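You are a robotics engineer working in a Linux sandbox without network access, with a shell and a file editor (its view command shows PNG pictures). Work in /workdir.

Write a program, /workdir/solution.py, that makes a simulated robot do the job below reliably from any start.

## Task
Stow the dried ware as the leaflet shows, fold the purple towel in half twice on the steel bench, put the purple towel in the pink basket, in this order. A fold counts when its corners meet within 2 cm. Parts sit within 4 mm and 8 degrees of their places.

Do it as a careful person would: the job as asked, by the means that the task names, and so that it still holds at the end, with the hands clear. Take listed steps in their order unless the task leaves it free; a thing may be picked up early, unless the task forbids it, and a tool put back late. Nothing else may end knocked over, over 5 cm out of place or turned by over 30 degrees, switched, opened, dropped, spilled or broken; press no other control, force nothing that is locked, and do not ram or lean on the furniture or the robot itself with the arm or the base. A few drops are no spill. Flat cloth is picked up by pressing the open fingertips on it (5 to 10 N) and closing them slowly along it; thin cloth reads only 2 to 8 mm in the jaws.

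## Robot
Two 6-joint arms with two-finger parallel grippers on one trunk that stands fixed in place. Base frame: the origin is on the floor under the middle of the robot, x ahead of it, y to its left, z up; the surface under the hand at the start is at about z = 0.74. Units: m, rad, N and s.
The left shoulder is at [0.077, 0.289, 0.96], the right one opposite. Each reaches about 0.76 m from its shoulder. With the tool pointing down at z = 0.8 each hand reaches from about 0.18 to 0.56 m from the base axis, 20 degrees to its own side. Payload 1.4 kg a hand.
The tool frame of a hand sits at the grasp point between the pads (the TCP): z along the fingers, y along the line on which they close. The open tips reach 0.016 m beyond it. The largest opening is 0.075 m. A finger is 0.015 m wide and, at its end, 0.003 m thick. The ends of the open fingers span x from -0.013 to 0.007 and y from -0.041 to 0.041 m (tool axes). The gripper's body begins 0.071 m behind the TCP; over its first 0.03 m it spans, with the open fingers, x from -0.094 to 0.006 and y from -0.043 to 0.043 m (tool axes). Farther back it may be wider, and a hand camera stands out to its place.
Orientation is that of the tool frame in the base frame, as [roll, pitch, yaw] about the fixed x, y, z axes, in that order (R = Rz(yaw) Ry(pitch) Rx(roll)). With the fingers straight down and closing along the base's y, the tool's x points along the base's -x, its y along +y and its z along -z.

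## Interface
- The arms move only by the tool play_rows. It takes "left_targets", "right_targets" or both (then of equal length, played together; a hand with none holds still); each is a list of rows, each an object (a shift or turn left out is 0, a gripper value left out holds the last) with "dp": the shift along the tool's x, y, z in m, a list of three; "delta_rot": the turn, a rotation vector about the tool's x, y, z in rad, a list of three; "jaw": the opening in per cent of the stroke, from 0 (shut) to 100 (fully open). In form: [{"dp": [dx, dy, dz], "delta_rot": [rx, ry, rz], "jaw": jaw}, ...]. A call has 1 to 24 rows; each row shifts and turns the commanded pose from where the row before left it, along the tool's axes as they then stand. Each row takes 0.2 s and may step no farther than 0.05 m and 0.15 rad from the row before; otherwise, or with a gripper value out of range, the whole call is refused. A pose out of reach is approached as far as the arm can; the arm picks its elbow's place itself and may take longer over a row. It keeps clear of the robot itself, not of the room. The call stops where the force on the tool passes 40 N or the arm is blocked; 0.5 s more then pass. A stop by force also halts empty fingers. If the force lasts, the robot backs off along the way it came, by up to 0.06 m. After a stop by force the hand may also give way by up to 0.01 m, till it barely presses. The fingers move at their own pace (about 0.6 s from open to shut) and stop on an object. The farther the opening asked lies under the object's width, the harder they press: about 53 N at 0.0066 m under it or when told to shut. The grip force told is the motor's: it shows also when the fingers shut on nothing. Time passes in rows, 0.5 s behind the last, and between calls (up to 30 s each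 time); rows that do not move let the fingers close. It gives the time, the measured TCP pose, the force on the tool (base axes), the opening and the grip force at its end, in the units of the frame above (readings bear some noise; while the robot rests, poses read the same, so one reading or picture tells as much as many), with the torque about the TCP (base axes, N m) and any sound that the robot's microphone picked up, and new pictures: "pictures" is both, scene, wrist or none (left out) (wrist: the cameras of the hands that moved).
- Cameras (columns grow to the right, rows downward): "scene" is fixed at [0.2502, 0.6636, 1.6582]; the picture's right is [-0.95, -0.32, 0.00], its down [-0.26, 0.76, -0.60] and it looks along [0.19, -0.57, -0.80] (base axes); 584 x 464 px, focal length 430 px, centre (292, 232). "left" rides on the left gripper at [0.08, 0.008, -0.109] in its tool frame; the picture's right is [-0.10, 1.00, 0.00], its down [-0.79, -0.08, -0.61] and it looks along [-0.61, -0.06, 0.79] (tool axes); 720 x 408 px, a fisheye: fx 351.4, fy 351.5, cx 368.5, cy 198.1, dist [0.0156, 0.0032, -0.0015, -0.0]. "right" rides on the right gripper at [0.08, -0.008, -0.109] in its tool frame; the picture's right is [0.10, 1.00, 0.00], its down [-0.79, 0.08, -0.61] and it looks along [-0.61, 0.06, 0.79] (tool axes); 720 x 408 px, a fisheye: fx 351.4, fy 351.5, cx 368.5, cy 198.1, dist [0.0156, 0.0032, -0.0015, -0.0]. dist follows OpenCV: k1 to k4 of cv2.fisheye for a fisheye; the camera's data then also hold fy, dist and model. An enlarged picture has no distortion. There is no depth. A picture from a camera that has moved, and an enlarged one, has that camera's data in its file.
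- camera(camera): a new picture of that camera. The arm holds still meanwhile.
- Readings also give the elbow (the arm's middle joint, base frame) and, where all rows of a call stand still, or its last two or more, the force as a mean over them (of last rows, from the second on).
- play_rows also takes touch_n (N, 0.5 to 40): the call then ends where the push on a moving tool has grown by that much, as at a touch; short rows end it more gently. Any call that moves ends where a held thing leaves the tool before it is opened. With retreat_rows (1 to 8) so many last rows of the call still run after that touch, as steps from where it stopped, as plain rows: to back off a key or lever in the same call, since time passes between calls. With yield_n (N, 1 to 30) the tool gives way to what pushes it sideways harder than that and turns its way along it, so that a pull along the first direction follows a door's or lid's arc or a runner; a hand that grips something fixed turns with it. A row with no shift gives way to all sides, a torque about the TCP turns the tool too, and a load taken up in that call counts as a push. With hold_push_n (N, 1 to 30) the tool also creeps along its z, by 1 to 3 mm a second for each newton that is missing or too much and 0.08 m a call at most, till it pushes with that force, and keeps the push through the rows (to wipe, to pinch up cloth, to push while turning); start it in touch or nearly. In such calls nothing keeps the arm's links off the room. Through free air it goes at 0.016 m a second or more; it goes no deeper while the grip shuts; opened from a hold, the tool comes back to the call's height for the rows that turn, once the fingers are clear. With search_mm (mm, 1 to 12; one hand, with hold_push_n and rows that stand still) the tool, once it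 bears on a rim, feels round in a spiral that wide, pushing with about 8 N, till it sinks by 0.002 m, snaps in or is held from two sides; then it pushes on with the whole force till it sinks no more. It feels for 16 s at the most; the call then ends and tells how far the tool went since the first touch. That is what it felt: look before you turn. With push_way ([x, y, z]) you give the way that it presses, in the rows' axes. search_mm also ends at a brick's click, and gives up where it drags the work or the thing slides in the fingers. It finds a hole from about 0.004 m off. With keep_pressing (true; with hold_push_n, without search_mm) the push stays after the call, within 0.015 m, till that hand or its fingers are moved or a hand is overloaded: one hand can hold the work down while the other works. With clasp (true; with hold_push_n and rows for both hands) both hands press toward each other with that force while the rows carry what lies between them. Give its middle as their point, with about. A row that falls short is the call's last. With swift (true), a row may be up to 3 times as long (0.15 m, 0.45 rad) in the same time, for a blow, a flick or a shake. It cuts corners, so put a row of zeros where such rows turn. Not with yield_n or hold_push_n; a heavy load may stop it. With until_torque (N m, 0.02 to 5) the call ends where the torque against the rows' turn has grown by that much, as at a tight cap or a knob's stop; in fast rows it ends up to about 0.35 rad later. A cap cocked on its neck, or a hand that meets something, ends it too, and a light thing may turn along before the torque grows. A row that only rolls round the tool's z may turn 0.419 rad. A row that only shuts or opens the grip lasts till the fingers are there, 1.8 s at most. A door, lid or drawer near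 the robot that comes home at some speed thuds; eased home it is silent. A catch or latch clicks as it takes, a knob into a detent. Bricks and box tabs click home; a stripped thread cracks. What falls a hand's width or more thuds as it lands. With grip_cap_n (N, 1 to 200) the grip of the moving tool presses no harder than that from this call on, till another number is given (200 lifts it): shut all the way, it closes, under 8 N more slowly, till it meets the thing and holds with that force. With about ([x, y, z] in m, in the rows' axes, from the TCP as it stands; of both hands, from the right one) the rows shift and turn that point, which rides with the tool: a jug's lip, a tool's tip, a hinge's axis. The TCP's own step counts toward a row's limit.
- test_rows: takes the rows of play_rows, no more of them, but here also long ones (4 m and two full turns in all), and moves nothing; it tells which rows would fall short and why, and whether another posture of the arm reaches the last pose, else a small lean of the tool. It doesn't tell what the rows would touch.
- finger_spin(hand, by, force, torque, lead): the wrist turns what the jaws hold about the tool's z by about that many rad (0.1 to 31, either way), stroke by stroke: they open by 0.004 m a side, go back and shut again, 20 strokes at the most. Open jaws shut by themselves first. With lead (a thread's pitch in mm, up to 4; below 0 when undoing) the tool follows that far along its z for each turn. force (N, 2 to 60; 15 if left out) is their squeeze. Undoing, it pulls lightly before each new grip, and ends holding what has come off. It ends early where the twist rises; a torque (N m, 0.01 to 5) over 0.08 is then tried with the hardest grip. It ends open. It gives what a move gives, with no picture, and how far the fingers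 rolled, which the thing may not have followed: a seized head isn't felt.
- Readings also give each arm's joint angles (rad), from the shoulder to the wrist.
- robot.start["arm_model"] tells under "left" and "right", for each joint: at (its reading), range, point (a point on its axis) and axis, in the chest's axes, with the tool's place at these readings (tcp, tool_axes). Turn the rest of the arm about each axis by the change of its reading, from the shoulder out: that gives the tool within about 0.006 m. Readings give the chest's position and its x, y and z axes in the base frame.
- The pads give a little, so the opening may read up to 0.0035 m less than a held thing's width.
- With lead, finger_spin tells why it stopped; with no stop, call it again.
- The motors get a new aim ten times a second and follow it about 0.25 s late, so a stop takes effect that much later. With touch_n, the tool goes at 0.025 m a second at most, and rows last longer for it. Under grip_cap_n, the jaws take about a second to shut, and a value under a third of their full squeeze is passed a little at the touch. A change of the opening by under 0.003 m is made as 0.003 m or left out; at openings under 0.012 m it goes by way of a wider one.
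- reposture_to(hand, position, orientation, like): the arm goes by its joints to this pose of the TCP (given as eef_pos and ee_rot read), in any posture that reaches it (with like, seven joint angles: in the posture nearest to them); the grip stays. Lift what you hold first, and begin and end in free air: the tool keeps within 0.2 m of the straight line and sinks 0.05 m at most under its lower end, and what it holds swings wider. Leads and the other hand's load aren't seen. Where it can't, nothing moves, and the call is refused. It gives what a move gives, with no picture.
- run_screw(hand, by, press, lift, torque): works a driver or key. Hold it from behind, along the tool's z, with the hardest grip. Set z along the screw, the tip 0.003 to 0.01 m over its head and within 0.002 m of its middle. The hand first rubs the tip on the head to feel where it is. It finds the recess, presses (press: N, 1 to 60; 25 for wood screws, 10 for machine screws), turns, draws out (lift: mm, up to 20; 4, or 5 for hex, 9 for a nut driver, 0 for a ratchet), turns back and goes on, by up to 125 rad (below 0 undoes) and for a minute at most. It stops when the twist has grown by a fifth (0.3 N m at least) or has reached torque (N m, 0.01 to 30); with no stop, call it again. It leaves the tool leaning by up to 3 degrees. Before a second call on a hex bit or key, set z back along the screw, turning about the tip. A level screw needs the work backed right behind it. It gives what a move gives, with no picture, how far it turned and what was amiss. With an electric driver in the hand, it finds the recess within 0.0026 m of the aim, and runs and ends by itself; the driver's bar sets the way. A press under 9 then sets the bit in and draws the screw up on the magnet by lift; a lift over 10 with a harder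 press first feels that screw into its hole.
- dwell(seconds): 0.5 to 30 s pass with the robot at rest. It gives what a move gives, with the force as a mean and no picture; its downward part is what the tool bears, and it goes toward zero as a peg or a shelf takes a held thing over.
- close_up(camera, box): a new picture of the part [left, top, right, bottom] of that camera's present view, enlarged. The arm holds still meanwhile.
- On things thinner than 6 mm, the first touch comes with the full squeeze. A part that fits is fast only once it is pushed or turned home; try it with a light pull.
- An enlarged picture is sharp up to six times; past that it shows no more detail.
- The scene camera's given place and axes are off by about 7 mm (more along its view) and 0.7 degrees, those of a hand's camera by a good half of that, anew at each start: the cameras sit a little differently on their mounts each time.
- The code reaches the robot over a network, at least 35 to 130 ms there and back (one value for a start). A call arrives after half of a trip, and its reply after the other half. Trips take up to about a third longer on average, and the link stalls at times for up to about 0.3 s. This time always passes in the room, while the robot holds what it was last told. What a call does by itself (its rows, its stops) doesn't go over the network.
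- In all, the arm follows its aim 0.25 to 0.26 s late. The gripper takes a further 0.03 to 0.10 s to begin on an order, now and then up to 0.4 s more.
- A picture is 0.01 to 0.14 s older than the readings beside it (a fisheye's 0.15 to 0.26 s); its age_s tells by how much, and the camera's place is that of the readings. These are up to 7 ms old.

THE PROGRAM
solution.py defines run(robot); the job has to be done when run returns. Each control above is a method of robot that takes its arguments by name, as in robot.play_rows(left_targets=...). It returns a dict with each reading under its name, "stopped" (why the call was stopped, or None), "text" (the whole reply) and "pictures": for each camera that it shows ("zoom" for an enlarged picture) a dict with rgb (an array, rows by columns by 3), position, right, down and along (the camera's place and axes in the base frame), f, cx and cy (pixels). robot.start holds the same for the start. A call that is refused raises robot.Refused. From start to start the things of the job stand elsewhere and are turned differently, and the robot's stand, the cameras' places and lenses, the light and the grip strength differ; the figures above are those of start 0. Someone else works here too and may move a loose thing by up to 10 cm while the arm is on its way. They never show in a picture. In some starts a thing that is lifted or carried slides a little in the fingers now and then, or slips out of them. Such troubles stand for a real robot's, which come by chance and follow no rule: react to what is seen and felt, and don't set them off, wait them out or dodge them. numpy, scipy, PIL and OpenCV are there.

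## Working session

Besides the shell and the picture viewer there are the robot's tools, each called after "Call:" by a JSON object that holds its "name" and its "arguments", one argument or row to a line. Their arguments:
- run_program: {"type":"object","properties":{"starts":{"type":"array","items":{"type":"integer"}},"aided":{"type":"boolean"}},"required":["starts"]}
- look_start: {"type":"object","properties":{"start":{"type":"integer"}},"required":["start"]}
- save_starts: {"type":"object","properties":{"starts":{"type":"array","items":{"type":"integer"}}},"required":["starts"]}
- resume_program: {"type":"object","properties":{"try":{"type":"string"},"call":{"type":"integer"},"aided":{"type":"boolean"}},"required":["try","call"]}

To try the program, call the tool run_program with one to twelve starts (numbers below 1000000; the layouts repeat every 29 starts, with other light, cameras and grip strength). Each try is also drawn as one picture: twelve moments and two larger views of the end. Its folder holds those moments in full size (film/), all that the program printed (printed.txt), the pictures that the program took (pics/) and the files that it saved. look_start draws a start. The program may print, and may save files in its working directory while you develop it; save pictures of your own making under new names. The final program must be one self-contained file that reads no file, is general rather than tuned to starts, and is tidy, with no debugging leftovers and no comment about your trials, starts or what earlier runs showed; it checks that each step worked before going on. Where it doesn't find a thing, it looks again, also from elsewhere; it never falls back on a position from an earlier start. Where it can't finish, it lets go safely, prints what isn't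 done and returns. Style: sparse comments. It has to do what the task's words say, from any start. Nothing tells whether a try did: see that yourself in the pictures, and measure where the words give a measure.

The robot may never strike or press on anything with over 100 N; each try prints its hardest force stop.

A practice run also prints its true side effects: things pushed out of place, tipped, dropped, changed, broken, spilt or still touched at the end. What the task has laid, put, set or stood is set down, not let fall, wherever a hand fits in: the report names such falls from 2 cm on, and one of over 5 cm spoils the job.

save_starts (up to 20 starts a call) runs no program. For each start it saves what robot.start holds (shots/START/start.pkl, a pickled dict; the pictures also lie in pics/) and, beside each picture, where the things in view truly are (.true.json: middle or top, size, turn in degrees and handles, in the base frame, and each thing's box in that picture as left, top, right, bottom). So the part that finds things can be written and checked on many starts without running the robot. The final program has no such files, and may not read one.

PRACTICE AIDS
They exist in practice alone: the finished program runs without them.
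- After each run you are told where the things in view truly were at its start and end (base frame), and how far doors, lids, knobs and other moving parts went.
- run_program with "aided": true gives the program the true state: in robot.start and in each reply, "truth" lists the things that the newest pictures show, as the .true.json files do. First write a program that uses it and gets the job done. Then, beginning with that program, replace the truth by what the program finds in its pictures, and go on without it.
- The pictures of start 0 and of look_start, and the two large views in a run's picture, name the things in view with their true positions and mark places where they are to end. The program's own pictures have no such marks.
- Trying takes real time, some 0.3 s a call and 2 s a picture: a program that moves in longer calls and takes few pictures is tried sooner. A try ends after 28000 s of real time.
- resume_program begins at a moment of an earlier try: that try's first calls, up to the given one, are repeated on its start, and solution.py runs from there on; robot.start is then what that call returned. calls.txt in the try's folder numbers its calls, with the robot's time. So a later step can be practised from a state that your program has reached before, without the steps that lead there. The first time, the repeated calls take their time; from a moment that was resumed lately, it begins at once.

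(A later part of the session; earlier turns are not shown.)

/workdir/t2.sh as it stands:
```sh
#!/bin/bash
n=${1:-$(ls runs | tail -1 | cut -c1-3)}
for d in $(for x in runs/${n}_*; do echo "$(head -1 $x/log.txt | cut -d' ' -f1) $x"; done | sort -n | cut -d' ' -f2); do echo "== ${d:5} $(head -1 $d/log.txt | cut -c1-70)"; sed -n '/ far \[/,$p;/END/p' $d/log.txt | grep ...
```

Call:
{"name": "run_program", "arguments": {
  "starts": [87,88,89,90,91,93,95,96,98,99,94,97],
  "aided": true
}}

```text
start 87: the program ran to its end; ended at 425 s after 202 calls; force stops 0; side effects: none; picture: runs/068_start87/film.png
truly, at the start (base frame, m): ware stand middle [0.595, -0.13, 0.881], turned -90.0 degrees; large nesting basin middle [0.422, -0.582, 0.773], turned -90.0 degrees; small nesting basin middle [0.265, -0.445, 0.77], turned -90.0 degrees; blue-rimmed rice bowl middle [0.35, 0.26, 0.771], turned -90.0 degrees; blue-rimmed rice bowl middle [0.239, 0.361, 0.771], turned -90.0 degrees; blue-rimmed rice bowl middle [0.239, 0.159, 0.771], turned -90.0 degrees; blue-rimmed rice bowl middle [0.461, 0.361, 0.771], turned -90.0 degrees; blue-rimmed rice bowl middle [0.461, 0.159, 0.771], turned -90.0 degrees; blue-rimmed rice bowl middle [0.24, -0.618, 0.771], turned -90.0 degrees; short ladle middle [0.579, -0.52, 0.753], turned -90.0 degrees; short ladle middle [0.635, -0.56, 0.753], turned 90.0 degrees; short ladle middle [0.691, -0.519, 0.753], turned -90.0 degrees; purple towel middle [0.312, -0.137, 0.755], its own corners [[0.365, -0.177, 0.741], [0.337, -0.082, 0.741], [0.228, -0.046, 0.742], [0.27, -0.294, 0.745]], 45% lying open; steel bench top [0.57, -0.33, 0.74], turned -90.0 degrees; ware basket top [0.621, 0.234, 0.744], turned -90.0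 degrees; blue draining tray middle [0.35, -0.52, 0.745], turned -90.0 degrees
truly, at the end (base frame, m): ware stand middle [0.595, -0.13, 0.881], turned -90.0 degrees; large nesting basin middle [0.422, -0.582, 0.773], turned -90.0 degrees; small nesting basin middle [0.265, -0.445, 0.77], turned -90.0 degrees; blue-rimmed rice bowl middle [0.592, -0.004, 0.786], turned 175.0 degrees; blue-rimmed rice bowl middle [0.592, -0.004, 0.815], turned 133.0 degrees; blue-rimmed rice bowl middle [0.592, -0.004, 0.805], turned 41.0 degrees; blue-rimmed rice bowl middle [0.592, -0.004, 0.795], turned -139.0 degrees; blue-rimmed rice bowl middle [0.592, -0.004, 0.775], turned -44.0 degrees; blue-rimmed rice bowl middle [0.24, -0.618, 0.771], turned -90.0 degrees; short ladle middle [0.579, -0.52, 0.753], turned -90.0 degrees; short ladle middle [0.635, -0.56, 0.753], turned 90.0 degrees; short ladle middle [0.691, -0.519, 0.753], turned -90.0 degrees; purple towel middle [0.364, -0.021, 0.748], its own corners [[0.494, -0.086, 0.741], [0.314, 0.099, 0.741], [0.278, 0.079, 0.744], [0.457, -0.113, 0.744]], 43% lying open; ware basket top [0.621, 0.234, 0.744], turned -90.0 degrees; blue draining tray middle [0.35, 0.26, 0.745], turned -90.0 degrees; blue draining tray middle [0.35, -0.52, 0.745], turned -90.0 degrees

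start 88: the program ran to its end; ended at 323 s after 180 calls; force stops 0; side effects: none; picture: runs/068_start88/film.png
truly, at the start (base frame, m): ware stand middle [0.645, -0.08, 0.881], turned -90.0 degrees; large nesting basin middle [0.472, -0.532, 0.773], turned -90.0 degrees; small nesting basin middle [0.315, -0.395, 0.77], turned -90.0 degrees; blue-rimmed rice bowl middle [0.4, 0.31, 0.771], turned -90.0 degrees; blue-rimmed rice bowl middle [0.289, 0.411, 0.771], turned -90.0 degrees; blue-rimmed rice bowl middle [0.289, 0.209, 0.771], turned -90.0 degrees; blue-rimmed rice bowl middle [0.511, 0.411, 0.771], turned -90.0 degrees; blue-rimmed rice bowl middle [0.511, 0.209, 0.771], turned -90.0 degrees; blue-rimmed rice bowl middle [0.29, -0.568, 0.771], turned -90.0 degrees; short ladle middle [0.629, -0.469, 0.753], turned -90.0 degrees; short ladle middle [0.685, -0.51, 0.753], turned 90.0 degrees; short ladle middle [0.741, -0.469, 0.753], turned -90.0 degrees; purple towel middle [0.362, -0.087, 0.755], its own corners [[0.415, -0.127, 0.741], [0.387, -0.031, 0.741], [0.278, 0.004, 0.742], [0.32, -0.244, 0.745]], 45% lying open; steel bench top [0.62, -0.28, 0.74], turned -90.0 degrees; ware basket top [0.685, 0.273, 0.744], turned -93.0 degrees; blue draining tray middle [0.4, -0.47, 0.745], turned -90.0 degrees
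truly, at the end (base frame, m): ware stand middle [0.645, -0.08, 0.881], turned -90.0 degrees; large nesting basin middle [0.472, -0.532, 0.773], turned -90.0 degrees; small nesting basin middle [0.315, -0.395, 0.77], turned -90.0 degrees; blue-rimmed rice bowl middle [0.639, 0.044, 0.784], turned 154.0 degrees; blue-rimmed rice bowl middle [0.638, 0.044, 0.812], turned 154.0 degrees; blue-rimmed rice bowl middle [0.638, 0.044, 0.803], turned 42.0 degrees; blue-rimmed rice bowl middle [0.638, 0.044, 0.793], turned -138.0 degrees; blue-rimmed rice bowl middle [0.639, 0.044, 0.775], turned -48.0 degrees; blue-rimmed rice bowl middle [0.29, -0.568, 0.771], turned -90.0 degrees; short ladle middle [0.629, -0.469, 0.753], turned -90.0 degrees; short ladle middle [0.685, -0.51, 0.753], turned 90.0 degrees; short ladle middle [0.741, -0.469, 0.753], turned -90.0 degrees; purple towel middle [0.403, 0.032, 0.746], its own corners [[0.47, -0.107, 0.742], [0.466, 0.17, 0.754], [0.465, 0.165, 0.768], [0.466, -0.108, 0.75]], 51% lying open; steel bench top [0.62, -0.28, 0.74], turned -90.0 degrees; ware basket top [0.685, 0.273, 0.744], turned -93.0 degrees; blue draining tray middle [0.4, -0.47, 0.745], turned -90.0 degrees

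start 89: the program ran to its end; ended at 226 s after 104 calls; force stops 0; side effects: none; picture: runs/068_start89/film.png
truly, at the start (base frame, m): ware stand middle [0.595, -0.081, 0.881], turned -90.0 degrees; large nesting basin middle [0.422, -0.532, 0.773], turned -90.0 degrees; small nesting basin middle [0.265, -0.395, 0.77], turned -90.0 degrees; blue-rimmed rice bowl middle [0.35, 0.31, 0.771], turned -90.0 degrees; blue-rimmed rice bowl middle [0.239, 0.411, 0.771], turned -90.0 degrees; blue-rimmed rice bowl middle [0.239, 0.209, 0.771], turned -90.0 degrees; blue-rimmed rice bowl middle [0.461, 0.411, 0.771], turned -90.0 degrees; blue-rimmed rice bowl middle [0.461, 0.209, 0.771], turned -90.0 degrees; blue-rimmed rice bowl middle [0.24, -0.568, 0.771], turned -90.0 degrees; short ladle middle [0.593, -0.461, 0.753], turned -91.0 degrees; short ladle middle [0.648, -0.502, 0.753], turned 89.0 degrees; short ladle middle [0.705, -0.463, 0.753], turned -91.0 degrees; purple towel middle [0.312, -0.088, 0.755], its own corners [[0.365, -0.128, 0.741], [0.337, -0.032, 0.741], [0.228, 0.004, 0.742], [0.27, -0.244, 0.745]], 45% lying open; steel bench top [0.57, -0.28, 0.74], turned -90.0 degrees; ware basket top [0.621, 0.284, 0.744], turned -90.0 degrees; blue draining tray middle [0.35, -0.47, 0.745], turned -90.0 degrees
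truly, at the end (base frame, m): ware stand middle [0.595, -0.08, 0.881], turned -90.0 degrees; large nesting basin middle [0.422, -0.532, 0.773], turned -90.0 degrees; small nesting basin middle [0.265, -0.395, 0.77], turned -90.0 degrees; blue-rimmed rice bowl middle [0.591, 0.042, 0.784], turned 179.0 degrees; blue-rimmed rice bowl middle [0.591, 0.042, 0.812], turned 156.0 degrees; blue-rimmed rice bowl middle [0.591, 0.042, 0.803], turned 21.0 degrees; blue-rimmed rice bowl middle [0.591, 0.042, 0.793], turned -137.0 degrees; blue-rimmed rice bowl middle [0.591, 0.042, 0.775], turned -46.0 degrees; blue-rimmed rice bowl middle [0.24, -0.568, 0.771], turned -90.0 degrees; short ladle middle [0.593, -0.461, 0.753], turned -91.0 degrees; short ladle middle [0.648, -0.502, 0.753], turned 89.0 degrees; short ladle middle [0.705, -0.463, 0.753], turned -91.0 degrees; purple towel middle [0.298, 0.051, 0.746], its own corners [[0.411, -0.091, 0.742], [0.38, 0.14, 0.749], [0.27, 0.192, 0.764], [0.279, -0.083, 0.75]], 73% lying open; steel bench top [0.57, -0.28, 0.74], turned -90.0 degrees; ware basket top [0.621, 0.284, 0.744], turned -90.0 degrees; blue draining tray middle [0.35, 0.31, 0.745], turned -90.0 degrees

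start 90: the program ran to its end; ended at 341 s after 188 calls; force stops 0; side effects: none; picture: runs/068_start90/film.png
truly, at the start (base frame, m): ware stand middle [0.645, -0.081, 0.881], turned -90.0 degrees; large nesting basin middle [0.472, -0.532, 0.773], turned -90.0 degrees; small nesting basin middle [0.315, -0.395, 0.77], turned -90.0 degrees; blue-rimmed rice bowl middle [0.4, 0.31, 0.771], turned -90.0 degrees; blue-rimmed rice bowl middle [0.289, 0.411, 0.771], turned -90.0 degrees; blue-rimmed rice bowl middle [0.289, 0.209, 0.771], turned -90.0 degrees; blue-rimmed rice bowl middle [0.511, 0.411, 0.771], turned -90.0 degrees; blue-rimmed rice bowl middle [0.511, 0.209, 0.771], turned -90.0 degrees; blue-rimmed rice bowl middle [0.29, -0.568, 0.771], turned -90.0 degrees; short ladle middle [0.634, -0.463, 0.753], turned -91.0 degrees; short ladle middle [0.689, -0.505, 0.753], turned 89.0 degrees; short ladle middle [0.746, -0.465, 0.753], turned -91.0 degrees; purple towel middle [0.362, -0.088, 0.755], its own corners [[0.415, -0.128, 0.741], [0.387, -0.032, 0.741], [0.278, 0.004, 0.742], [0.32, -0.244, 0.745]], 45% lying open; steel bench top [0.62, -0.28, 0.74], turned -90.0 degrees; ware basket top [0.671, 0.284, 0.744], turned -90.0 degrees; blue draining tray middle [0.4, -0.47, 0.745], turned -90.0 degrees
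truly, at the end (base frame, m): ware stand middle [0.645, -0.08, 0.881], turned -90.0 degrees; large nesting basin middle [0.472, -0.532, 0.773], turned -90.0 degrees; small nesting basin middle [0.315, -0.395, 0.77], turned -90.0 degrees; blue-rimmed rice bowl middle [0.637, 0.044, 0.784], turned -113.0 degrees; blue-rimmed rice bowl middle [0.637, 0.043, 0.812], turned 157.0 degrees; blue-rimmed rice bowl middle [0.637, 0.043, 0.803], turned 44.0 degrees; blue-rimmed rice bowl middle [0.637, 0.043, 0.793], turned -136.0 degrees; blue-rimmed rice bowl middle [0.637, 0.044, 0.775], turned -46.0 degrees; blue-rimmed rice bowl middle [0.29, -0.568, 0.771], turned -90.0 degrees; short ladle middle [0.634, -0.463, 0.753], turned -91.0 degrees; short ladle middle [0.689, -0.505, 0.753], turned 89.0 degrees; short ladle middle [0.746, -0.465, 0.753], turned -91.0 degrees; purple towel middle [0.386, 0.117, 0.752], its own corners [[0.442, 0.19, 0.748], [0.449, 0.185, 0.75], [0.459, 0.177, 0.765], [0.441, 0.188, 0.745]], 27% lying open; steel bench top [0.62, -0.28, 0.74], turned -90.0 degrees; ware basket top [0.671, 0.284, 0.744], turned -90.0 degrees; blue draining tray middle [0.4, 0.301, 0.745], turned -89.0 degrees

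start 91: the program ran to its end; ended at 223 s after 104 calls; force stops 0; side effects: none; picture: runs/068_start91/film.png
truly, at the start (base frame, m): ware stand middle [0.595, -0.18, 0.881], turned -90.0 degrees; large nesting basin middle [0.422, -0.632, 0.773], turned -90.0 degrees; small nesting basin middle [0.265, -0.495, 0.77], turned -90.0 degrees; blue-rimmed rice bowl middle [0.35, 0.21, 0.771], turned -90.0 degrees; blue-rimmed rice bowl middle [0.239, 0.311, 0.771], turned -90.0 degrees; blue-rimmed rice bowl middle [0.239, 0.109, 0.771], turned -90.0 degrees; blue-rimmed rice bowl middle [0.461, 0.311, 0.771], turned -90.0 degrees; blue-rimmed rice bowl middle [0.461, 0.109, 0.771], turned -90.0 degrees; blue-rimmed rice bowl middle [0.24, -0.668, 0.771], turned -90.0 degrees; short ladle middle [0.579, -0.57, 0.753], turned -90.0 degrees; short ladle middle [0.635, -0.61, 0.753], turned 90.0 degrees; short ladle middle [0.691, -0.569, 0.753], turned -90.0 degrees; purple towel middle [0.312, -0.187, 0.755], its own corners [[0.365, -0.227, 0.741], [0.337, -0.132, 0.741], [0.228, -0.096, 0.742], [0.27, -0.344, 0.745]], 45% lying open; steel bench top [0.57, -0.38, 0.74], turned -90.0 degrees; ware basket top [0.642, 0.175, 0.744], turned -92.0 degrees; blue draining tray middle [0.35, -0.57, 0.745], turned -90.0 degrees
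truly, at the end (base frame, m): ware stand middle [0.595, -0.18, 0.881], turned -90.0 degrees; large nesting basin middle [0.422, -0.632, 0.773], turned -90.0 degrees; small nesting basin middle [0.265, -0.495, 0.77], turned -90.0 degrees; blue-rimmed rice bowl middle [0.59, -0.058, 0.784], turned 156.0 degrees; blue-rimmed rice bowl middle [0.59, -0.058, 0.775], turned -24.0 degrees; blue-rimmed rice bowl middle [0.24, -0.668, 0.771], turned -90.0 degrees; short ladle middle [0.579, -0.57, 0.753], turned -90.0 degrees; short ladle middle [0.635, -0.61, 0.753], turned 90.0 degrees; short ladle middle [0.691, -0.569, 0.753], turned -90.0 degrees; purple towel middle [0.301, -0.05, 0.746], its own corners [[0.406, -0.195, 0.742], [0.378, 0.039, 0.748], [0.289, 0.09, 0.753], [0.291, -0.186, 0.751]], 70% lying open; steel bench top [0.57, -0.38, 0.74], turned -90.0 degrees; ware basket top [0.642, 0.175, 0.744], turned -92.0 degrees; blue draining tray middle [0.35, 0.21, 0.745], turned -90.0 degrees; pink basket middle [0.642, 0.175, 0.757], turned -92.0 degrees; blue draining tray middle [0.35, -0.57, 0.745], turned -90.0 degrees

start 93: the program ran to its end; ended at 329 s after 183 calls; force stops 0; side effects: none; picture: runs/068_start93/film.png
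truly, at the start (base frame, m): ware stand middle [0.645, -0.031, 0.881], turned -90.0 degrees; large nesting basin middle [0.472, -0.482, 0.773], turned -90.0 degrees; small nesting basin middle [0.315, -0.345, 0.77], turned -90.0 degrees; blue-rimmed rice bowl middle [0.4, 0.36, 0.771], turned -90.0 degrees; blue-rimmed rice bowl middle [0.289, 0.461, 0.771], turned -90.0 degrees; blue-rimmed rice bowl middle [0.289, 0.259, 0.771], turned -90.0 degrees; blue-rimmed rice bowl middle [0.511, 0.461, 0.771], turned -90.0 degrees; blue-rimmed rice bowl middle [0.511, 0.259, 0.771], turned -90.0 degrees; blue-rimmed rice bowl middle [0.29, -0.518, 0.771], turned -90.0 degrees; short ladle middle [0.648, -0.424, 0.753], turned -87.0 degrees; short ladle middle [0.706, -0.461, 0.753], turned 93.0 degrees; short ladle middle [0.76, -0.417, 0.753], turned -87.0 degrees; purple towel middle [0.362, -0.038, 0.755], its own corners [[0.415, -0.078, 0.741], [0.387, 0.018, 0.741], [0.278, 0.054, 0.742], [0.32, -0.194, 0.745]], 45% lying open; steel bench top [0.62, -0.23, 0.74], turned -90.0 degrees; ware basket top [0.689, 0.322, 0.744], turned -91.0 degrees; blue draining tray middle [0.4, 0.36, 0.745], turned -90.0 degrees
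truly, at the end (base frame, m): ware stand middle [0.645, -0.03, 0.881], turned -90.0 degrees; large nesting basin middle [0.472, -0.482, 0.773], turned -90.0 degrees; small nesting basin middle [0.315, -0.345, 0.77], turned -90.0 degrees; blue-rimmed rice bowl middle [0.64, 0.093, 0.784], turned -91.0 degrees; blue-rimmed rice bowl middle [0.64, 0.093, 0.812], turned 155.0 degrees; blue-rimmed rice bowl middle [0.64, 0.093, 0.803], turned 43.0 degrees; blue-rimmed rice bowl middle [0.64, 0.093, 0.793], turned -114.0 degrees; blue-rimmed rice bowl middle [0.64, 0.093, 0.775], turned -46.0 degrees; blue-rimmed rice bowl middle [0.29, -0.518, 0.771], turned -90.0 degrees; short ladle middle [0.648, -0.424, 0.753], turned -87.0 degrees; short ladle middle [0.706, -0.461, 0.753], turned 93.0 degrees; short ladle middle [0.76, -0.417, 0.753], turned -87.0 degrees; purple towel middle [0.384, 0.081, 0.746], its own corners [[0.45, -0.056, 0.742], [0.446, 0.221, 0.751], [0.445, 0.214, 0.765], [0.445, -0.058, 0.75]], 51% lying open; steel bench top [0.62, -0.23, 0.74], turned -90.0 degrees; ware basket top [0.689, 0.322, 0.744], turned -91.0 degrees; blue draining tray middle [0.4, -0.42, 0.745], turned -90.0 degrees

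start 95: the program ran to its end; ended at 229 s after 105 calls; force stops 0; side effects: none; picture: runs/068_start95/film.png
truly, at the start (base frame, m): ware stand middle [0.595, -0.08, 0.881], turned -90.0 degrees; large nesting basin middle [0.422, -0.532, 0.773], turned -90.0 degrees; small nesting basin middle [0.265, -0.395, 0.77], turned -90.0 degrees; blue-rimmed rice bowl middle [0.35, 0.31, 0.771], turned -90.0 degrees; blue-rimmed rice bowl middle [0.239, 0.411, 0.771], turned -90.0 degrees; blue-rimmed rice bowl middle [0.239, 0.209, 0.771], turned -90.0 degrees; blue-rimmed rice bowl middle [0.461, 0.411, 0.771], turned -90.0 degrees; blue-rimmed rice bowl middle [0.461, 0.209, 0.771], turned -90.0 degrees; blue-rimmed rice bowl middle [0.24, -0.568, 0.771], turned -90.0 degrees; short ladle middle [0.579, -0.47, 0.753], turned -90.0 degrees; short ladle middle [0.635, -0.51, 0.753], turned 90.0 degrees; short ladle middle [0.691, -0.469, 0.753], turned -90.0 degrees; purple towel middle [0.312, -0.087, 0.755], its own corners [[0.365, -0.127, 0.741], [0.337, -0.032, 0.741], [0.228, 0.004, 0.742], [0.27, -0.244, 0.745]], 45% lying open; steel bench top [0.57, -0.28, 0.74], turned -90.0 degrees; ware basket top [0.621, 0.284, 0.744], turned -90.0 degrees; blue draining tray middle [0.35, -0.47, 0.745], turned -90.0 degrees
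truly, at the end (base frame, m): ware stand middle [0.595, -0.08, 0.881], turned -90.0 degrees; large nesting basin middle [0.422, -0.532, 0.773], turned -90.0 degrees; small nesting basin middle [0.265, -0.395, 0.77], turned -90.0 degrees; blue-rimmed rice bowl middle [0.589, 0.04, 0.784], turned -180.0 degrees; blue-rimmed rice bowl middle [0.589, 0.04, 0.812], turned 135.0 degrees; blue-rimmed rice bowl middle [0.589, 0.04, 0.803], turned 45.0 degrees; blue-rimmed rice bowl middle [0.589, 0.04, 0.793], turned -112.0 degrees; blue-rimmed rice bowl middle [0.589, 0.04, 0.775], turned -45.0 degrees; blue-rimmed rice bowl middle [0.24, -0.568, 0.771], turned -90.0 degrees; short ladle middle [0.579, -0.47, 0.753], turned -90.0 degrees; short ladle middle [0.635, -0.51, 0.753], turned 90.0 degrees; short ladle middle [0.691, -0.469, 0.753], turned -90.0 degrees; purple towel middle [0.302, 0.048, 0.746], its own corners [[0.412, -0.095, 0.742], [0.38, 0.14, 0.748], [0.279, 0.188, 0.767], [0.291, -0.086, 0.751]], 71% lying open; steel bench top [0.57, -0.28, 0.74], turned -90.0 degrees; ware basket top [0.621, 0.284, 0.744], turned -90.0 degrees; blue draining tray middle [0.35, 0.31, 0.745], turned -90.0 degrees

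start 96: the program ran to its end; ended at 312 s after 175 calls; force stops 0; side effects: none; picture: runs/068_start96/film.png
truly, at the start (base frame, m): ware stand middle [0.645, -0.131, 0.881], turned -90.0 degrees; large nesting basin middle [0.472, -0.582, 0.773], turned -90.0 degrees; small nesting basin middle [0.315, -0.445, 0.77], turned -90.0 degrees; blue-rimmed rice bowl middle [0.4, 0.26, 0.771], turned -90.0 degrees; blue-rimmed rice bowl middle [0.289, 0.361, 0.771], turned -90.0 degrees; blue-rimmed rice bowl middle [0.289, 0.159, 0.771], turned -90.0 degrees; blue-rimmed rice bowl middle [0.511, 0.361, 0.771], turned -90.0 degrees; blue-rimmed rice bowl middle [0.511, 0.159, 0.771], turned -90.0 degrees; blue-rimmed rice bowl middle [0.29, -0.618, 0.771], turned -90.0 degrees; short ladle middle [0.629, -0.52, 0.753], turned -90.0 degrees; short ladle middle [0.685, -0.56, 0.753], turned 90.0 degrees; short ladle middle [0.741, -0.52, 0.753], turned -90.0 degrees; purple towel middle [0.362, -0.138, 0.755], its own corners [[0.415, -0.178, 0.741], [0.387, -0.082, 0.741], [0.278, -0.046, 0.742], [0.32, -0.294, 0.745]], 45% lying open; steel bench top [0.62, -0.33, 0.74], turned -90.0 degrees; ware basket top [0.671, 0.234, 0.744], turned -90.0 degrees; blue draining tray middle [0.4, -0.52, 0.745], turned -90.0 degrees
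truly, at the end (base frame, m): ware stand middle [0.645, -0.13, 0.881], turned -90.0 degrees; large nesting basin middle [0.472, -0.582, 0.773], turned -90.0 degrees; small nesting basin middle [0.315, -0.445, 0.77], turned -90.0 degrees; blue-rimmed rice bowl middle [0.64, -0.008, 0.784], turned -112.0 degrees; blue-rimmed rice bowl middle [0.64, -0.008, 0.812], turned 159.0 degrees; blue-rimmed rice bowl middle [0.64, -0.008, 0.803], turned 46.0 degrees; blue-rimmed rice bowl middle [0.64, -0.007, 0.793], turned -112.0 degrees; blue-rimmed rice bowl middle [0.64, -0.008, 0.775], turned -22.0 degrees; blue-rimmed rice bowl middle [0.29, -0.618, 0.771], turned -90.0 degrees; short ladle middle [0.629, -0.52, 0.753], turned -90.0 degrees; short ladle middle [0.685, -0.56, 0.753], turned 90.0 degrees; short ladle middle [0.741, -0.52, 0.753], turned -90.0 degrees; purple towel middle [0.385, -0.016, 0.746], its own corners [[0.452, -0.152, 0.742], [0.447, 0.124, 0.75], [0.445, 0.116, 0.766], [0.448, -0.157, 0.749]], 50% lying open; steel bench top [0.62, -0.33, 0.74], turned -90.0 degrees; ware basket top [0.671, 0.234, 0.744], turned -90.0 degrees; blue draining tray middle [0.4, 0.26, 0.745], turned -90.0 degrees

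start 98: the program ran to its end; ended at 341 s after 183 calls; force stops 0; side effects: none; picture: runs/068_start98/film.png
truly, at the start (base frame, m): ware stand middle [0.645, -0.13, 0.881], turned -90.0 degrees; large nesting basin middle [0.472, -0.582, 0.773], turned -90.0 degrees; small nesting basin middle [0.315, -0.445, 0.77], turned -90.0 degrees; blue-rimmed rice bowl middle [0.4, 0.26, 0.771], turned -90.0 degrees; blue-rimmed rice bowl middle [0.289, 0.361, 0.771], turned -90.0 degrees; blue-rimmed rice bowl middle [0.289, 0.159, 0.771], turned -90.0 degrees; blue-rimmed rice bowl middle [0.511, 0.361, 0.771], turned -90.0 degrees; blue-rimmed rice bowl middle [0.511, 0.159, 0.771], turned -90.0 degrees; blue-rimmed rice bowl middle [0.29, -0.618, 0.771], turned -90.0 degrees; short ladle middle [0.629, -0.519, 0.753], turned -90.0 degrees; short ladle middle [0.685, -0.56, 0.753], turned 90.0 degrees; short ladle middle [0.741, -0.519, 0.753], turned -90.0 degrees; purple towel middle [0.362, -0.137, 0.755], its own corners [[0.415, -0.177, 0.741], [0.387, -0.081, 0.741], [0.278, -0.046, 0.742], [0.32, -0.294, 0.745]], 45% lying open; steel bench top [0.62, -0.33, 0.74], turned -90.0 degrees; ware basket top [0.674, 0.225, 0.744], turned -89.0 degrees; blue draining tray middle [0.4, -0.52, 0.745], turned -90.0 degrees
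truly, at the end (base frame, m): ware stand middle [0.645, -0.13, 0.881], turned -90.0 degrees; large nesting basin middle [0.472, -0.582, 0.773], turned -90.0 degrees; small nesting basin middle [0.315, -0.445, 0.77], turned -90.0 degrees; blue-rimmed rice bowl middle [0.638, -0.008, 0.784], turned -112.0 degrees; blue-rimmed rice bowl middle [0.641, -0.006, 0.815], turned 158.0 degrees; blue-rimmed rice bowl middle [0.638, -0.008, 0.803], turned 46.0 degrees; blue-rimmed rice bowl middle [0.638, -0.008, 0.793], turned -157.0 degrees; blue-rimmed rice bowl middle [0.638, -0.008, 0.775], turned -22.0 degrees; blue-rimmed rice bowl middle [0.29, -0.618, 0.771], turned -90.0 degrees; short ladle middle [0.629, -0.519, 0.753], turned -90.0 degrees; short ladle middle [0.685, -0.56, 0.753], turned 90.0 degrees; short ladle middle [0.741, -0.519, 0.753], turned -90.0 degrees; purple towel middle [0.396, -0.011, 0.746], its own corners [[0.46, -0.15, 0.742], [0.456, 0.127, 0.746], [0.456, 0.124, 0.766], [0.46, -0.152, 0.749]], 51% lying open; steel bench top [0.62, -0.33, 0.74], turned -90.0 degrees; ware basket top [0.674, 0.225, 0.744], turned -89.0 degrees; blue draining tray middle [0.4, 0.26, 0.745], turned -90.0 degrees

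start 99: the program ran to its end; ended at 361 s after 190 calls; force stops 0; side effects: none; picture: runs/068_start99/film.png
truly, at the start (base frame, m): ware stand middle [0.645, -0.13, 0.881], turned -90.0 degrees; large nesting basin middle [0.472, -0.582, 0.773], turned -90.0 degrees; small nesting basin middle [0.315, -0.445, 0.77], turned -90.0 degrees; blue-rimmed rice bowl middle [0.394, 0.26, 0.771], turned -90.0 degrees; blue-rimmed rice bowl middle [0.282, 0.361, 0.771], turned -90.0 degrees; blue-rimmed rice bowl middle [0.283, 0.159, 0.771], turned -90.0 degrees; blue-rimmed rice bowl middle [0.504, 0.362, 0.771], turned -90.0 degrees; blue-rimmed rice bowl middle [0.505, 0.16, 0.771], turned -90.0 degrees; blue-rimmed rice bowl middle [0.29, -0.618, 0.771], turned -90.0 degrees; short ladle middle [0.629, -0.519, 0.753], turned -90.0 degrees; short ladle middle [0.685, -0.56, 0.753], turned 90.0 degrees; short ladle middle [0.741, -0.519, 0.753], turned -90.0 degrees; purple towel middle [0.362, -0.137, 0.755], its own corners [[0.415, -0.177, 0.741], [0.387, -0.081, 0.741], [0.278, -0.046, 0.742], [0.32, -0.294, 0.745]], 45% lying open; steel bench top [0.62, -0.33, 0.74], turned -90.0 degrees; ware basket top [0.671, 0.234, 0.744], turned -90.0 degrees; blue draining tray middle [0.4, -0.52, 0.745], turned -90.0 degrees
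truly, at the end (base frame, m): ware stand middle [0.645, -0.13, 0.881], turned -90.0 degrees; large nesting basin middle [0.472, -0.582, 0.773], turned -90.0 degrees; small nesting basin middle [0.315, -0.445, 0.77], turned -90.0 degrees; blue-rimmed rice bowl middle [0.639, -0.007, 0.784], turned 157.0 degrees; blue-rimmed rice bowl middle [0.639, -0.007, 0.812], turned 134.0 degrees; blue-rimmed rice bowl middle [0.639, -0.007, 0.803], turned 44.0 degrees; blue-rimmed rice bowl middle [0.639, -0.007, 0.793], turned -158.0 degrees; blue-rimmed rice bowl middle [0.639, -0.007, 0.775], turned -23.0 degrees; blue-rimmed rice bowl middle [0.29, -0.618, 0.771], turned -90.0 degrees; short ladle middle [0.629, -0.519, 0.753], turned -90.0 degrees; short ladle middle [0.685, -0.56, 0.753], turned 90.0 degrees; short ladle middle [0.741, -0.519, 0.753], turned -90.0 degrees; purple towel middle [0.422, 0.051, 0.752], its own corners [[0.486, 0.123, 0.755], [0.474, 0.117, 0.76], [0.492, 0.11, 0.769], [0.492, 0.112, 0.75]], 26% lying open; steel bench top [0.62, -0.33, 0.74], turned -90.0 degrees; ware basket top [0.671, 0.234, 0.744], turned -90.0 degrees; blue draining tray middle [0.395, 0.252, 0.745], turned -90.0 degrees

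start 94: the program ran to its end; ended at 89 s after 45 calls; force stops 0; side effects: none; picture: runs/068_start94/film.png
truly, at the start (base frame, m): ware stand middle [0.595, -0.181, 0.881], turned -90.0 degrees; large nesting basin middle [0.422, -0.632, 0.773], turned -90.0 degrees; small nesting basin middle [0.265, -0.495, 0.77], turned -90.0 degrees; blue-rimmed rice bowl middle [0.35, 0.21, 0.771], turned -90.0 degrees; blue-rimmed rice bowl middle [0.239, 0.311, 0.771], turned -90.0 degrees; blue-rimmed rice bowl middle [0.239, 0.109, 0.771], turned -90.0 degrees; blue-rimmed rice bowl middle [0.461, 0.311, 0.771], turned -90.0 degrees; blue-rimmed rice bowl middle [0.461, 0.109, 0.771], turned -90.0 degrees; blue-rimmed rice bowl middle [0.24, -0.668, 0.771], turned -90.0 degrees; short ladle middle [0.579, -0.57, 0.753], turned -90.0 degrees; short ladle middle [0.635, -0.61, 0.753], turned 90.0 degrees; short ladle middle [0.691, -0.57, 0.753], turned -90.0 degrees; purple towel middle [0.312, -0.188, 0.755], its own corners [[0.365, -0.228, 0.741], [0.337, -0.132, 0.741], [0.228, -0.096, 0.742], [0.27, -0.344, 0.745]], 45% lying open; steel bench top [0.57, -0.38, 0.74], turned -90.0 degrees; ware basket top [0.621, 0.184, 0.744], turned -90.0 degrees; blue draining tray middle [0.35, -0.57, 0.745], turned -90.0 degrees
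truly, at the end (base frame, m): ware stand middle [0.595, -0.181, 0.881], turned -90.0 degrees; large nesting basin middle [0.422, -0.632, 0.773], turned -90.0 degrees; small nesting basin middle [0.265, -0.495, 0.77], turned -90.0 degrees; blue-rimmed rice bowl middle [0.59, -0.054, 0.784], turned 158.0 degrees; blue-rimmed rice bowl middle [0.239, 0.311, 0.771], turned -90.0 degrees; blue-rimmed rice bowl middle [0.281, 0.124, 0.771], turned -87.0 degrees; blue-rimmed rice bowl middle [0.59, -0.054, 0.794], turned -157.0 degrees; blue-rimmed rice bowl middle [0.59, -0.054, 0.775], turned -22.0 degrees; blue-rimmed rice bowl middle [0.24, -0.668, 0.771], turned -90.0 degrees; short ladle middle [0.579, -0.57, 0.753], turned -90.0 degrees; short ladle middle [0.635, -0.61, 0.753], turned 90.0 degrees; short ladle middle [0.691, -0.57, 0.753], turned -90.0 degrees; purple towel middle [0.312, -0.188, 0.755], its own corners [[0.365, -0.228, 0.741], [0.337, -0.132, 0.741], [0.228, -0.096, 0.742], [0.27, -0.344, 0.745]], 45% lying open; steel bench top [0.57, -0.38, 0.74], turned -90.0 degrees; ware basket top [0.621, 0.184, 0.744], turned -90.0 degrees; blue draining tray middle [0.35, 0.21, 0.745], turned -90.0 degrees

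start 97: the program ran to its end; ended at 325 s after 178 calls; force stops 0; side effects: none; picture: runs/068_start97/film.png
truly, at the start (base frame, m): ware stand middle [0.595, -0.181, 0.881], turned -90.0 degrees; large nesting basin middle [0.422, -0.632, 0.773], turned -90.0 degrees; small nesting basin middle [0.265, -0.495, 0.77], turned -90.0 degrees; blue-rimmed rice bowl middle [0.35, 0.21, 0.771], turned -90.0 degrees; blue-rimmed rice bowl middle [0.239, 0.311, 0.771], turned -90.0 degrees; blue-rimmed rice bowl middle [0.239, 0.109, 0.771], turned -90.0 degrees; blue-rimmed rice bowl middle [0.461, 0.311, 0.771], turned -90.0 degrees; blue-rimmed rice bowl middle [0.461, 0.109, 0.771], turned -90.0 degrees; blue-rimmed rice bowl middle [0.24, -0.668, 0.771], turned -90.0 degrees; short ladle middle [0.579, -0.57, 0.753], turned -90.0 degrees; short ladle middle [0.635, -0.61, 0.753], turned 90.0 degrees; short ladle middle [0.691, -0.57, 0.753], turned -90.0 degrees; purple towel middle [0.312, -0.188, 0.755], its own corners [[0.365, -0.228, 0.741], [0.337, -0.132, 0.741], [0.228, -0.096, 0.742], [0.27, -0.344, 0.745]], 45% lying open; steel bench top [0.57, -0.38, 0.74], turned -90.0 degrees; ware basket top [0.621, 0.184, 0.744], turned -90.0 degrees; blue draining tray middle [0.35, -0.57, 0.745], turned -90.0 degrees
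truly, at the end (base frame, m): ware stand middle [0.595, -0.18, 0.881], turned -90.0 degrees; large nesting basin middle [0.422, -0.632, 0.773], turned -90.0 degrees; small nesting basin middle [0.265, -0.495, 0.77], turned -90.0 degrees; blue-rimmed rice bowl middle [0.589, -0.056, 0.784], turned 159.0 degrees; blue-rimmed rice bowl middle [0.589, -0.056, 0.812], turned 136.0 degrees; blue-rimmed rice bowl middle [0.589, -0.056, 0.803], turned 46.0 degrees; blue-rimmed rice bowl middle [0.589, -0.056, 0.793], turned -157.0 degrees; blue-rimmed rice bowl middle [0.589, -0.056, 0.775], turned -21.0 degrees; blue-rimmed rice bowl middle [0.24, -0.668, 0.771], turned -90.0 degrees; short ladle middle [0.579, -0.57, 0.753], turned -90.0 degrees; short ladle middle [0.635, -0.61, 0.753], turned 90.0 degrees; short ladle middle [0.691, -0.57, 0.753], turned -90.0 degrees; purple towel middle [0.375, -0.07, 0.746], its own corners [[0.443, -0.203, 0.743], [0.432, 0.072, 0.75], [0.443, 0.061, 0.764], [0.443, -0.209, 0.747]], 52% lying open; steel bench top [0.57, -0.38, 0.74], turned -90.0 degrees; ware basket top [0.621, 0.184, 0.744], turned -90.0 degrees; blue draining tray middle [0.35, 0.21, 0.745], turned -90.0 degrees
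```

```bash
cd /workdir && ./t2.sh 068 'GAPS|REL (gap|end|depth|far|true)|CYC (bef|aft)|AGAIN|END|slid ' | grep -v '^$' | cut -c1-100
```

```text
== 068_start95 0 {}
END the towel could not be folded , 1.0]]
== 068_start96 1 {'over': 0.038, 'z1': 0.003}
far A(427 -234 2) B(432 37 5)
AD(-4 -5 7) BC(-2 -4 17)
end [429.4  42.4] edge 31.6 doubt 1.28
true A(431 -233 2) B(430 39 5) C(428 35 22) D(427 -238 9)
slid [1.1 4.7]
slid [1.6 1.8]
AD(-4 -5 7) BC(-2 -6 21)
end [431.4  29.1] edge 17.8 doubt 0.99
true A(437 -248 2) B(434 26 5) C(432 20 26) D(433 -253 9)
slid [-0.1  1.9]
slid [0.8 1.6]
AD(-4 -6 7) BC(-2 -6 21)
end [431.2  29.7] edge 17.9 doubt 0.98
true A(439 -250 2) B(434 25 5) C(432 19 26) D(435 -256 9)
slid [0.7 3.2]
slid [0.6 1.8]
AD(-4 -6 7) BC(-3 -6 21)
end [432.8  28.2] edge 17.5 doubt 0.97
true A(440 -250 2) B(435 24 5) C(432 18 26) D(436 -256 9)
slid [-0.2  3.2]
slid [0.3 1.9]
AD(-4 -6 7) BC(-2 -6 21)
end [433.1  26.9] edge 18.4 doubt 0.79
true A(440 -251 2) B(435 23 5) C(433 17 26) D(436 -257 9)
slid [-0.   2.7]
slid [0.5 1.5]
AD(-4 -6 7) BC(-2 -7 19)
end [435.2  24. ] edge 19.4 doubt 0.62
true A(441 -253 2) B(436 22 7) C(434 15 26) D(437 -259 9)
slid [0.4 3.3]
slid [0.4 2.9]
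AD(-4 -6 7) BC(-2 -7 16)
end [436.6  21.4] edge 18.7 doubt 0.41
true A(442 -254 2) B(437 20 10) C(435 13 26) D(438 -260 9)
slid [0.1 3.3]
slid [0.7 1.3]
END the towel could not be folded , 1.0]]
END the towel could not be folded , 1.0]]
== 068_start99 2 {'over': 0.018, 'z1': 0.008}
far A(420 -257 2) B(433 15 11)
AD(9 -5 8) BC(15 -3 13)
end [458.2  13.5] edge 17.4 doubt 0.96
true A(436 -255 2) B(443 19 12) C(458 16 25) D(445 -260 10)
slid [-0.1  0.7]
slid [-0.1  0.7]
AD(9 -4 8) BC(15 -3 12)
end [460.7  11.3] edge 16.2 doubt 0.83
true A(447 -258 2) B(445 17 13) C(460 14 25) D(456 -262 10)
slid [-1.1  1.6]
slid [0.5 1.1]
AD(9 -4 8) BC(16 -3 10)
end [462.4   9.8] edge 15.4 doubt 0.85
true A(453 -259 2) B(447 17 14) C(463 14 24) D(462 -263 10)
gap 3.2 [ 1.4 -3.2 14.2]
depth 18.6
end [471.5  24. ] edge 23.8 doubt 0.81
true A(475 28 5) B(428 -30 71) C(469 -32 98) D(480 18 5)
AB(-19 -3 6) AC(5 -8 19) AD(5 -10 0) BC(24 -5 13) BD(24 -7 -6) CD(0 -2 -19)
end [477.9  26.6] edge 30.0 doubt 0.87
true A(475 28 5) B(456 25 11) C(480 20 24) D(480 18 5)
slid [-1.5  2.8]
slid [ 0.5 -3.6]
AB(-15 -6 6) AC(6 -13 15) AD(6 -10 -4) BC(21 -7 9) BD(21 -4 -10) CD(0 3 -19)
end [476.   18.4] edge 20.4 doubt 0.89
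true A(475 21 12) B(460 15 18) C(481 8 27) D(481 11 8)
slid [-0.9  2.5]
slid [-0.6  1.6]
AB(-14 -7 4) AC(6 -13 10) AD(5 -10 -7) BC(20 -6 6) BD(19 -3 -11) CD(-1 3 -17)
end [478.3  14.7] edge 11.2 doubt 0.88
true A(475 17 18) B(461 10 22) C(481 4 28) D(480 7 11)
slid [ 0.4 -4.4]
slid [ 0.8 -3. ]
END the towel could not be folded , 1.0]]
END the towel could not be folded , 1.0]]
== 068_start91 3 {}
END the towel could not be folded , 1.0]]
== 068_start98 4 {'over': 0.038, 'z1': 0.003}
far A(422 -233 2) B(435 39 5)
AD(0 -2 7) BC(-2 -3 25)
end [442.9  47.1] edge 33.4 doubt 1.72
true A(421 -235 2) B(446 38 5) C(444 35 30) D(421 -237 9)
slid [0.2 3.7]
slid [1.5 1.5]
AD(-1 -2 7) BC(1 -3 20)
end [447.9  34.2] edge 16.8 doubt 1.48
true A(451 -249 2) B(450 27 5) C(451 24 25) D(450 -251 9)
slid [-0.2  1.9]
slid [0.  0.1]
AD(-1 -1 7) BC(0 -3 20)
end [448.8  33. ] edge 16.1 doubt 1.41
true A(456 -251 2) B(452 26 5) C(452 23 25) D(455 -252 9)
slid [0.4 1.4]
slid [0.4 1.4]
AD(-1 -1 7) BC(1 -3 20)
end [450.   32.7] edge 16.4 doubt 1.45
true A(457 -251 2) B(452 26 5) C(453 23 25) D(456 -252 9)
slid [0.3 2.3]
slid [0.6 1.4]
AD(0 -2 7) BC(1 -2 20)
end [451.8  32.1] edge 16.7 doubt 1.46
true A(458 -251 2) B(453 25 5) C(454 23 25) D(458 -253 9)
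slid [0.4 2.4]
slid [0.5 1.6]
AD(-1 -2 7) BC(1 -3 21)
end [452.8  31.1] edge 17.7 doubt 1.35
true A(459 -252 2) B(454 25 5) C(455 22 26) D(458 -254 9)
slid [0.2 3. ]
slid [0.6 2. ]
END the towel could not be folded , 1.0]]
END the towel could not be folded , 1.0]]
== 068_start87 5 {'over': 0.018, 'z1': 0.008}
END the towel could not be folded , 1.0]]
== 068_start89 6 {}
END the towel could not be folded , 1.0]]
== 068_start97 7 {'over': 0.038, 'z1': 0.003}
far A(406 -238 2) B(414 35 5)
AD(0 -6 5) BC(7 -8 24)
end [423.8  38.1] edge 27.1 doubt 1.97
true A(427 -234 2) B(418 39 5) C(425 31 29) D(427 -240 7)
slid [1.5 2.6]
slid [2.4 2.1]
AD(-1 -6 5) BC(10 -9 19)
end [430.9  23.9] edge 20.8 doubt 1.42
true A(432 -243 2) B(420 31 5) C(430 22 24) D(431 -249 7)
slid [0.9 3.5]
slid [1.6 3. ]
AD(-1 -6 5) BC(11 -9 18)
end [430.9  20.3] edge 18.5 doubt 1.29
true A(432 -248 2) B(421 26 5) C(432 17 23) D(431 -254 7)
slid [0.4 2.4]
slid [1.1 1.4]
AD(-1 -6 5) BC(11 -10 19)
end [431.6  17.5] edge 19.1 doubt 1.06
true A(434 -251 2) B(422 25 5) C(433 15 24) D(433 -257 7)
slid [0.8 1.5]
slid [0.8 1.9]
AD(-1 -6 5) BC(11 -9 17)
end [432.8  15.5] edge 18.4 doubt 1.06
true A(438 -253 2) B(423 23 7) C(434 14 24) D(437 -259 7)
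slid [-0.3  2.3]
slid [0.8 1.8]
AD(-1 -6 5) BC(11 -10 16)
end [434.5  11.5] edge 18.1 doubt 1.12
true A(440 -255 2) B(424 21 8) C(435 11 24) D(439 -261 7)
slid [3.2 2.5]
slid [2.7 1.9]
END the towel could not be folded , 1.0]]
END the towel could not be folded , 1.0]]
== 068_start88 8 {'over': 0.018, 'z1': 0.008}
far A(412 -257 2) B(426 14 12)
far A(423 -245 2) B(429 26 5)
AD(-4 -1 8) BC(-4 -1 25)
end [441.8  34.7] edge 25.0 doubt 1.39
true A(422 -246 2) B(445 27 5) C(441 26 30) D(418 -247 10)
slid [0.8 2.2]
slid [0.9 2.5]
AD(-4 -1 8) BC(-2 -2 23)
end [446.   31.9] edge 18.4 doubt 1.43
true A(447 -250 2) B(447 25 5) C(445 23 28) D(443 -251 10)
slid [0.3 3.4]
slid [0.5 0.8]
AD(-4 -1 8) BC(-3 -3 23)
end [447.1  29.7] edge 17.9 doubt 1.28
true A(449 -252 2) B(449 24 6) C(446 21 29) D(445 -253 10)
slid [-0.3  1.8]
slid [0.2 1.4]
AD(-4 -1 8) BC(-3 -3 22)
end [446.7  29.4] edge 18.7 doubt 1.26
true A(452 -253 2) B(449 23 7) C(446 20 29) D(448 -254 10)
slid [1.4 2.9]
slid [1.7 1.5]
AD(-4 -1 8) BC(-2 -4 17)
end [451.   23.7] edge 20.4 doubt 0.77
true A(452 -255 2) B(452 21 12) C(450 17 29) D(448 -256 10)
slid [0.8 3.7]
slid [1.1 2.7]
AD(-3 -2 8) BC(-2 -4 16)
end [453.8  19.2] edge 17.7 doubt 0.80
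true A(454 -259 2) B(453 16 13) C(451 12 29) D(451 -261 10)
slid [0.1 2.2]
slid [-0.3  2. ]
AD(-4 -1 8) BC(-1 -4 15)
end [453.9  18.2] edge 17.5 doubt 0.64
true A(455 -261 2) B(453 15 13) C(452 11 28) D(451 -262 10)
slid [0.2 2. ]
slid [0.3 0.8]
END the towel could not be folded , 1.0]]
END the towel could not be folded , 1.0]]
== 068_start94 9 {}
END stopped in row 5 (left hand): the held thing left the tool; the commanded pose is now the measur
== 068_start93 10 {'over': 0.038, 'z1': 0.003}
far A(423 -234 2) B(430 38 5)
AD(-4 -2 8) BC(-2 -2 15)
end [428.2  42. ] edge 35.5 doubt 0.90
true A(426 -233 2) B(430 39 5) C(428 37 20) D(422 -235 10)
slid [1.5 3.8]
slid [1.6 2.3]
AD(-5 -3 8) BC(-2 -5 19)
end [430.8  27.7] edge 18.3 doubt 0.73
true A(436 -249 2) B(433 25 5) C(431 20 24) D(431 -252 10)
slid [0.8 3.7]
slid [1.2 1.5]
AD(-5 -2 8) BC(-2 -5 20)
end [430.9  28.1] edge 19.0 doubt 0.65
true A(437 -251 2) B(433 24 5) C(431 19 25) D(432 -253 10)
slid [0.8 3.1]
slid [0.4 2.4]
AD(-5 -2 8) BC(-3 -6 20)
end [432.3  25.8] edge 20.5 doubt 0.59
true A(438 -254 2) B(434 21 6) C(431 15 26) D(433 -256 10)
slid [2.1 3.5]
slid [1.4 2.7]
AD(-5 -2 8) BC(-1 -6 16)
end [435.5  20.3] edge 19.0 doubt 0.40
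true A(438 -258 2) B(435 17 10) C(434 11 26) D(433 -260 10)
slid [0.1 2.6]
slid [0.8 1.6]
AD(-5 -2 8) BC(-2 -7 16)
end [436.1  19.1] edge 19.0 doubt 0.40
true A(439 -260 2) B(436 17 10) C(434 10 26) D(434 -262 10)
slid [1.1 2.7]
slid [0.4 2.1]
AD(-5 -2 8) BC(-2 -7 15)
end [437.3  17.2] edge 17.0 doubt 0.38
true A(440 -261 2) B(437 15 11) C(435 8 26) D(435 -263 10)
slid [0.8 2.1]
slid [1.  2.5]
END the towel could not be folded , 1.0]]
END the towel could not be folded , 1.0]]
== 068_start90 11 {'over': 0.018, 'z1': 0.008}
far A(414 -256 2) B(423 15 10)
AD(-2 -7 6) BC(8 -8 18)
end [430.6  21.6] edge 22.1 doubt 1.41
true A(416 -256 2) B(435 17 11) C(443 9 29) D(414 -263 8)
slid [-0.2  1.3]
slid [-0.2  1.3]
AD(-2 -7 6) BC(9 -8 17)
end [433.1  22.4] edge 18.5 doubt 1.44
true A(447 -258 2) B(436 18 11) C(445 10 28) D(445 -265 8)
slid [2.  3.6]
slid [1.4 1.6]
AD(-2 -7 6) BC(9 -8 14)
end [439.1  16.9] edge 16.9 doubt 1.36
true A(447 -260 2) B(438 14 13) C(447 6 27) D(445 -267 8)
slid [-0.2  2.1]
slid [-0.4  2. ]
AD(-2 -7 6) BC(9 -8 14)
end [436.9  17.8] edge 16.3 doubt 1.37
true A(447 -260 2) B(438 14 13) C(447 6 27) D(445 -267 8)
slid [0.1 1. ]
slid [0.1 1. ]
AD(-2 -7 6) BC(10 -8 13)
end [438.8  16.7] edge 16.0 doubt 1.38
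true A(447 -261 2) B(438 14 13) C(448 6 26) D(445 -268 8)
slid [-0.1  2.3]
slid [0.1 1.6]
AD(-2 -7 6) BC(10 -8 13)
end [438.   16.4] edge 15.6 doubt 1.42
true A(446 -261 2) B(437 14 13) C(447 6 26) D(444 -268 8)
gap 3.1 [ 1.1 -5.9 16.5]
depth 21.4
end [450.1  34.5] edge 32.2 doubt 0.41
true A(449 35 8) B(432 -20 86) C(451 -32 89) D(447 32 5)
AB(6 -6 2) AC(17 -15 19) AD(-1 -3 -3) BC(11 -9 17) BD(-7 3 -5) CD(-18 12 -22)
end [451.3  30.3] edge 34.7 doubt 1.99
true A(448 35 8) B(454 29 10) C(465 20 27) D(447 32 5)
slid [-1.6 11.9]
slid [-2.   8.8]
END the towel could not be folded , 1.0]]
END the towel could not be folded , 1.0]]
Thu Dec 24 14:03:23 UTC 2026
```

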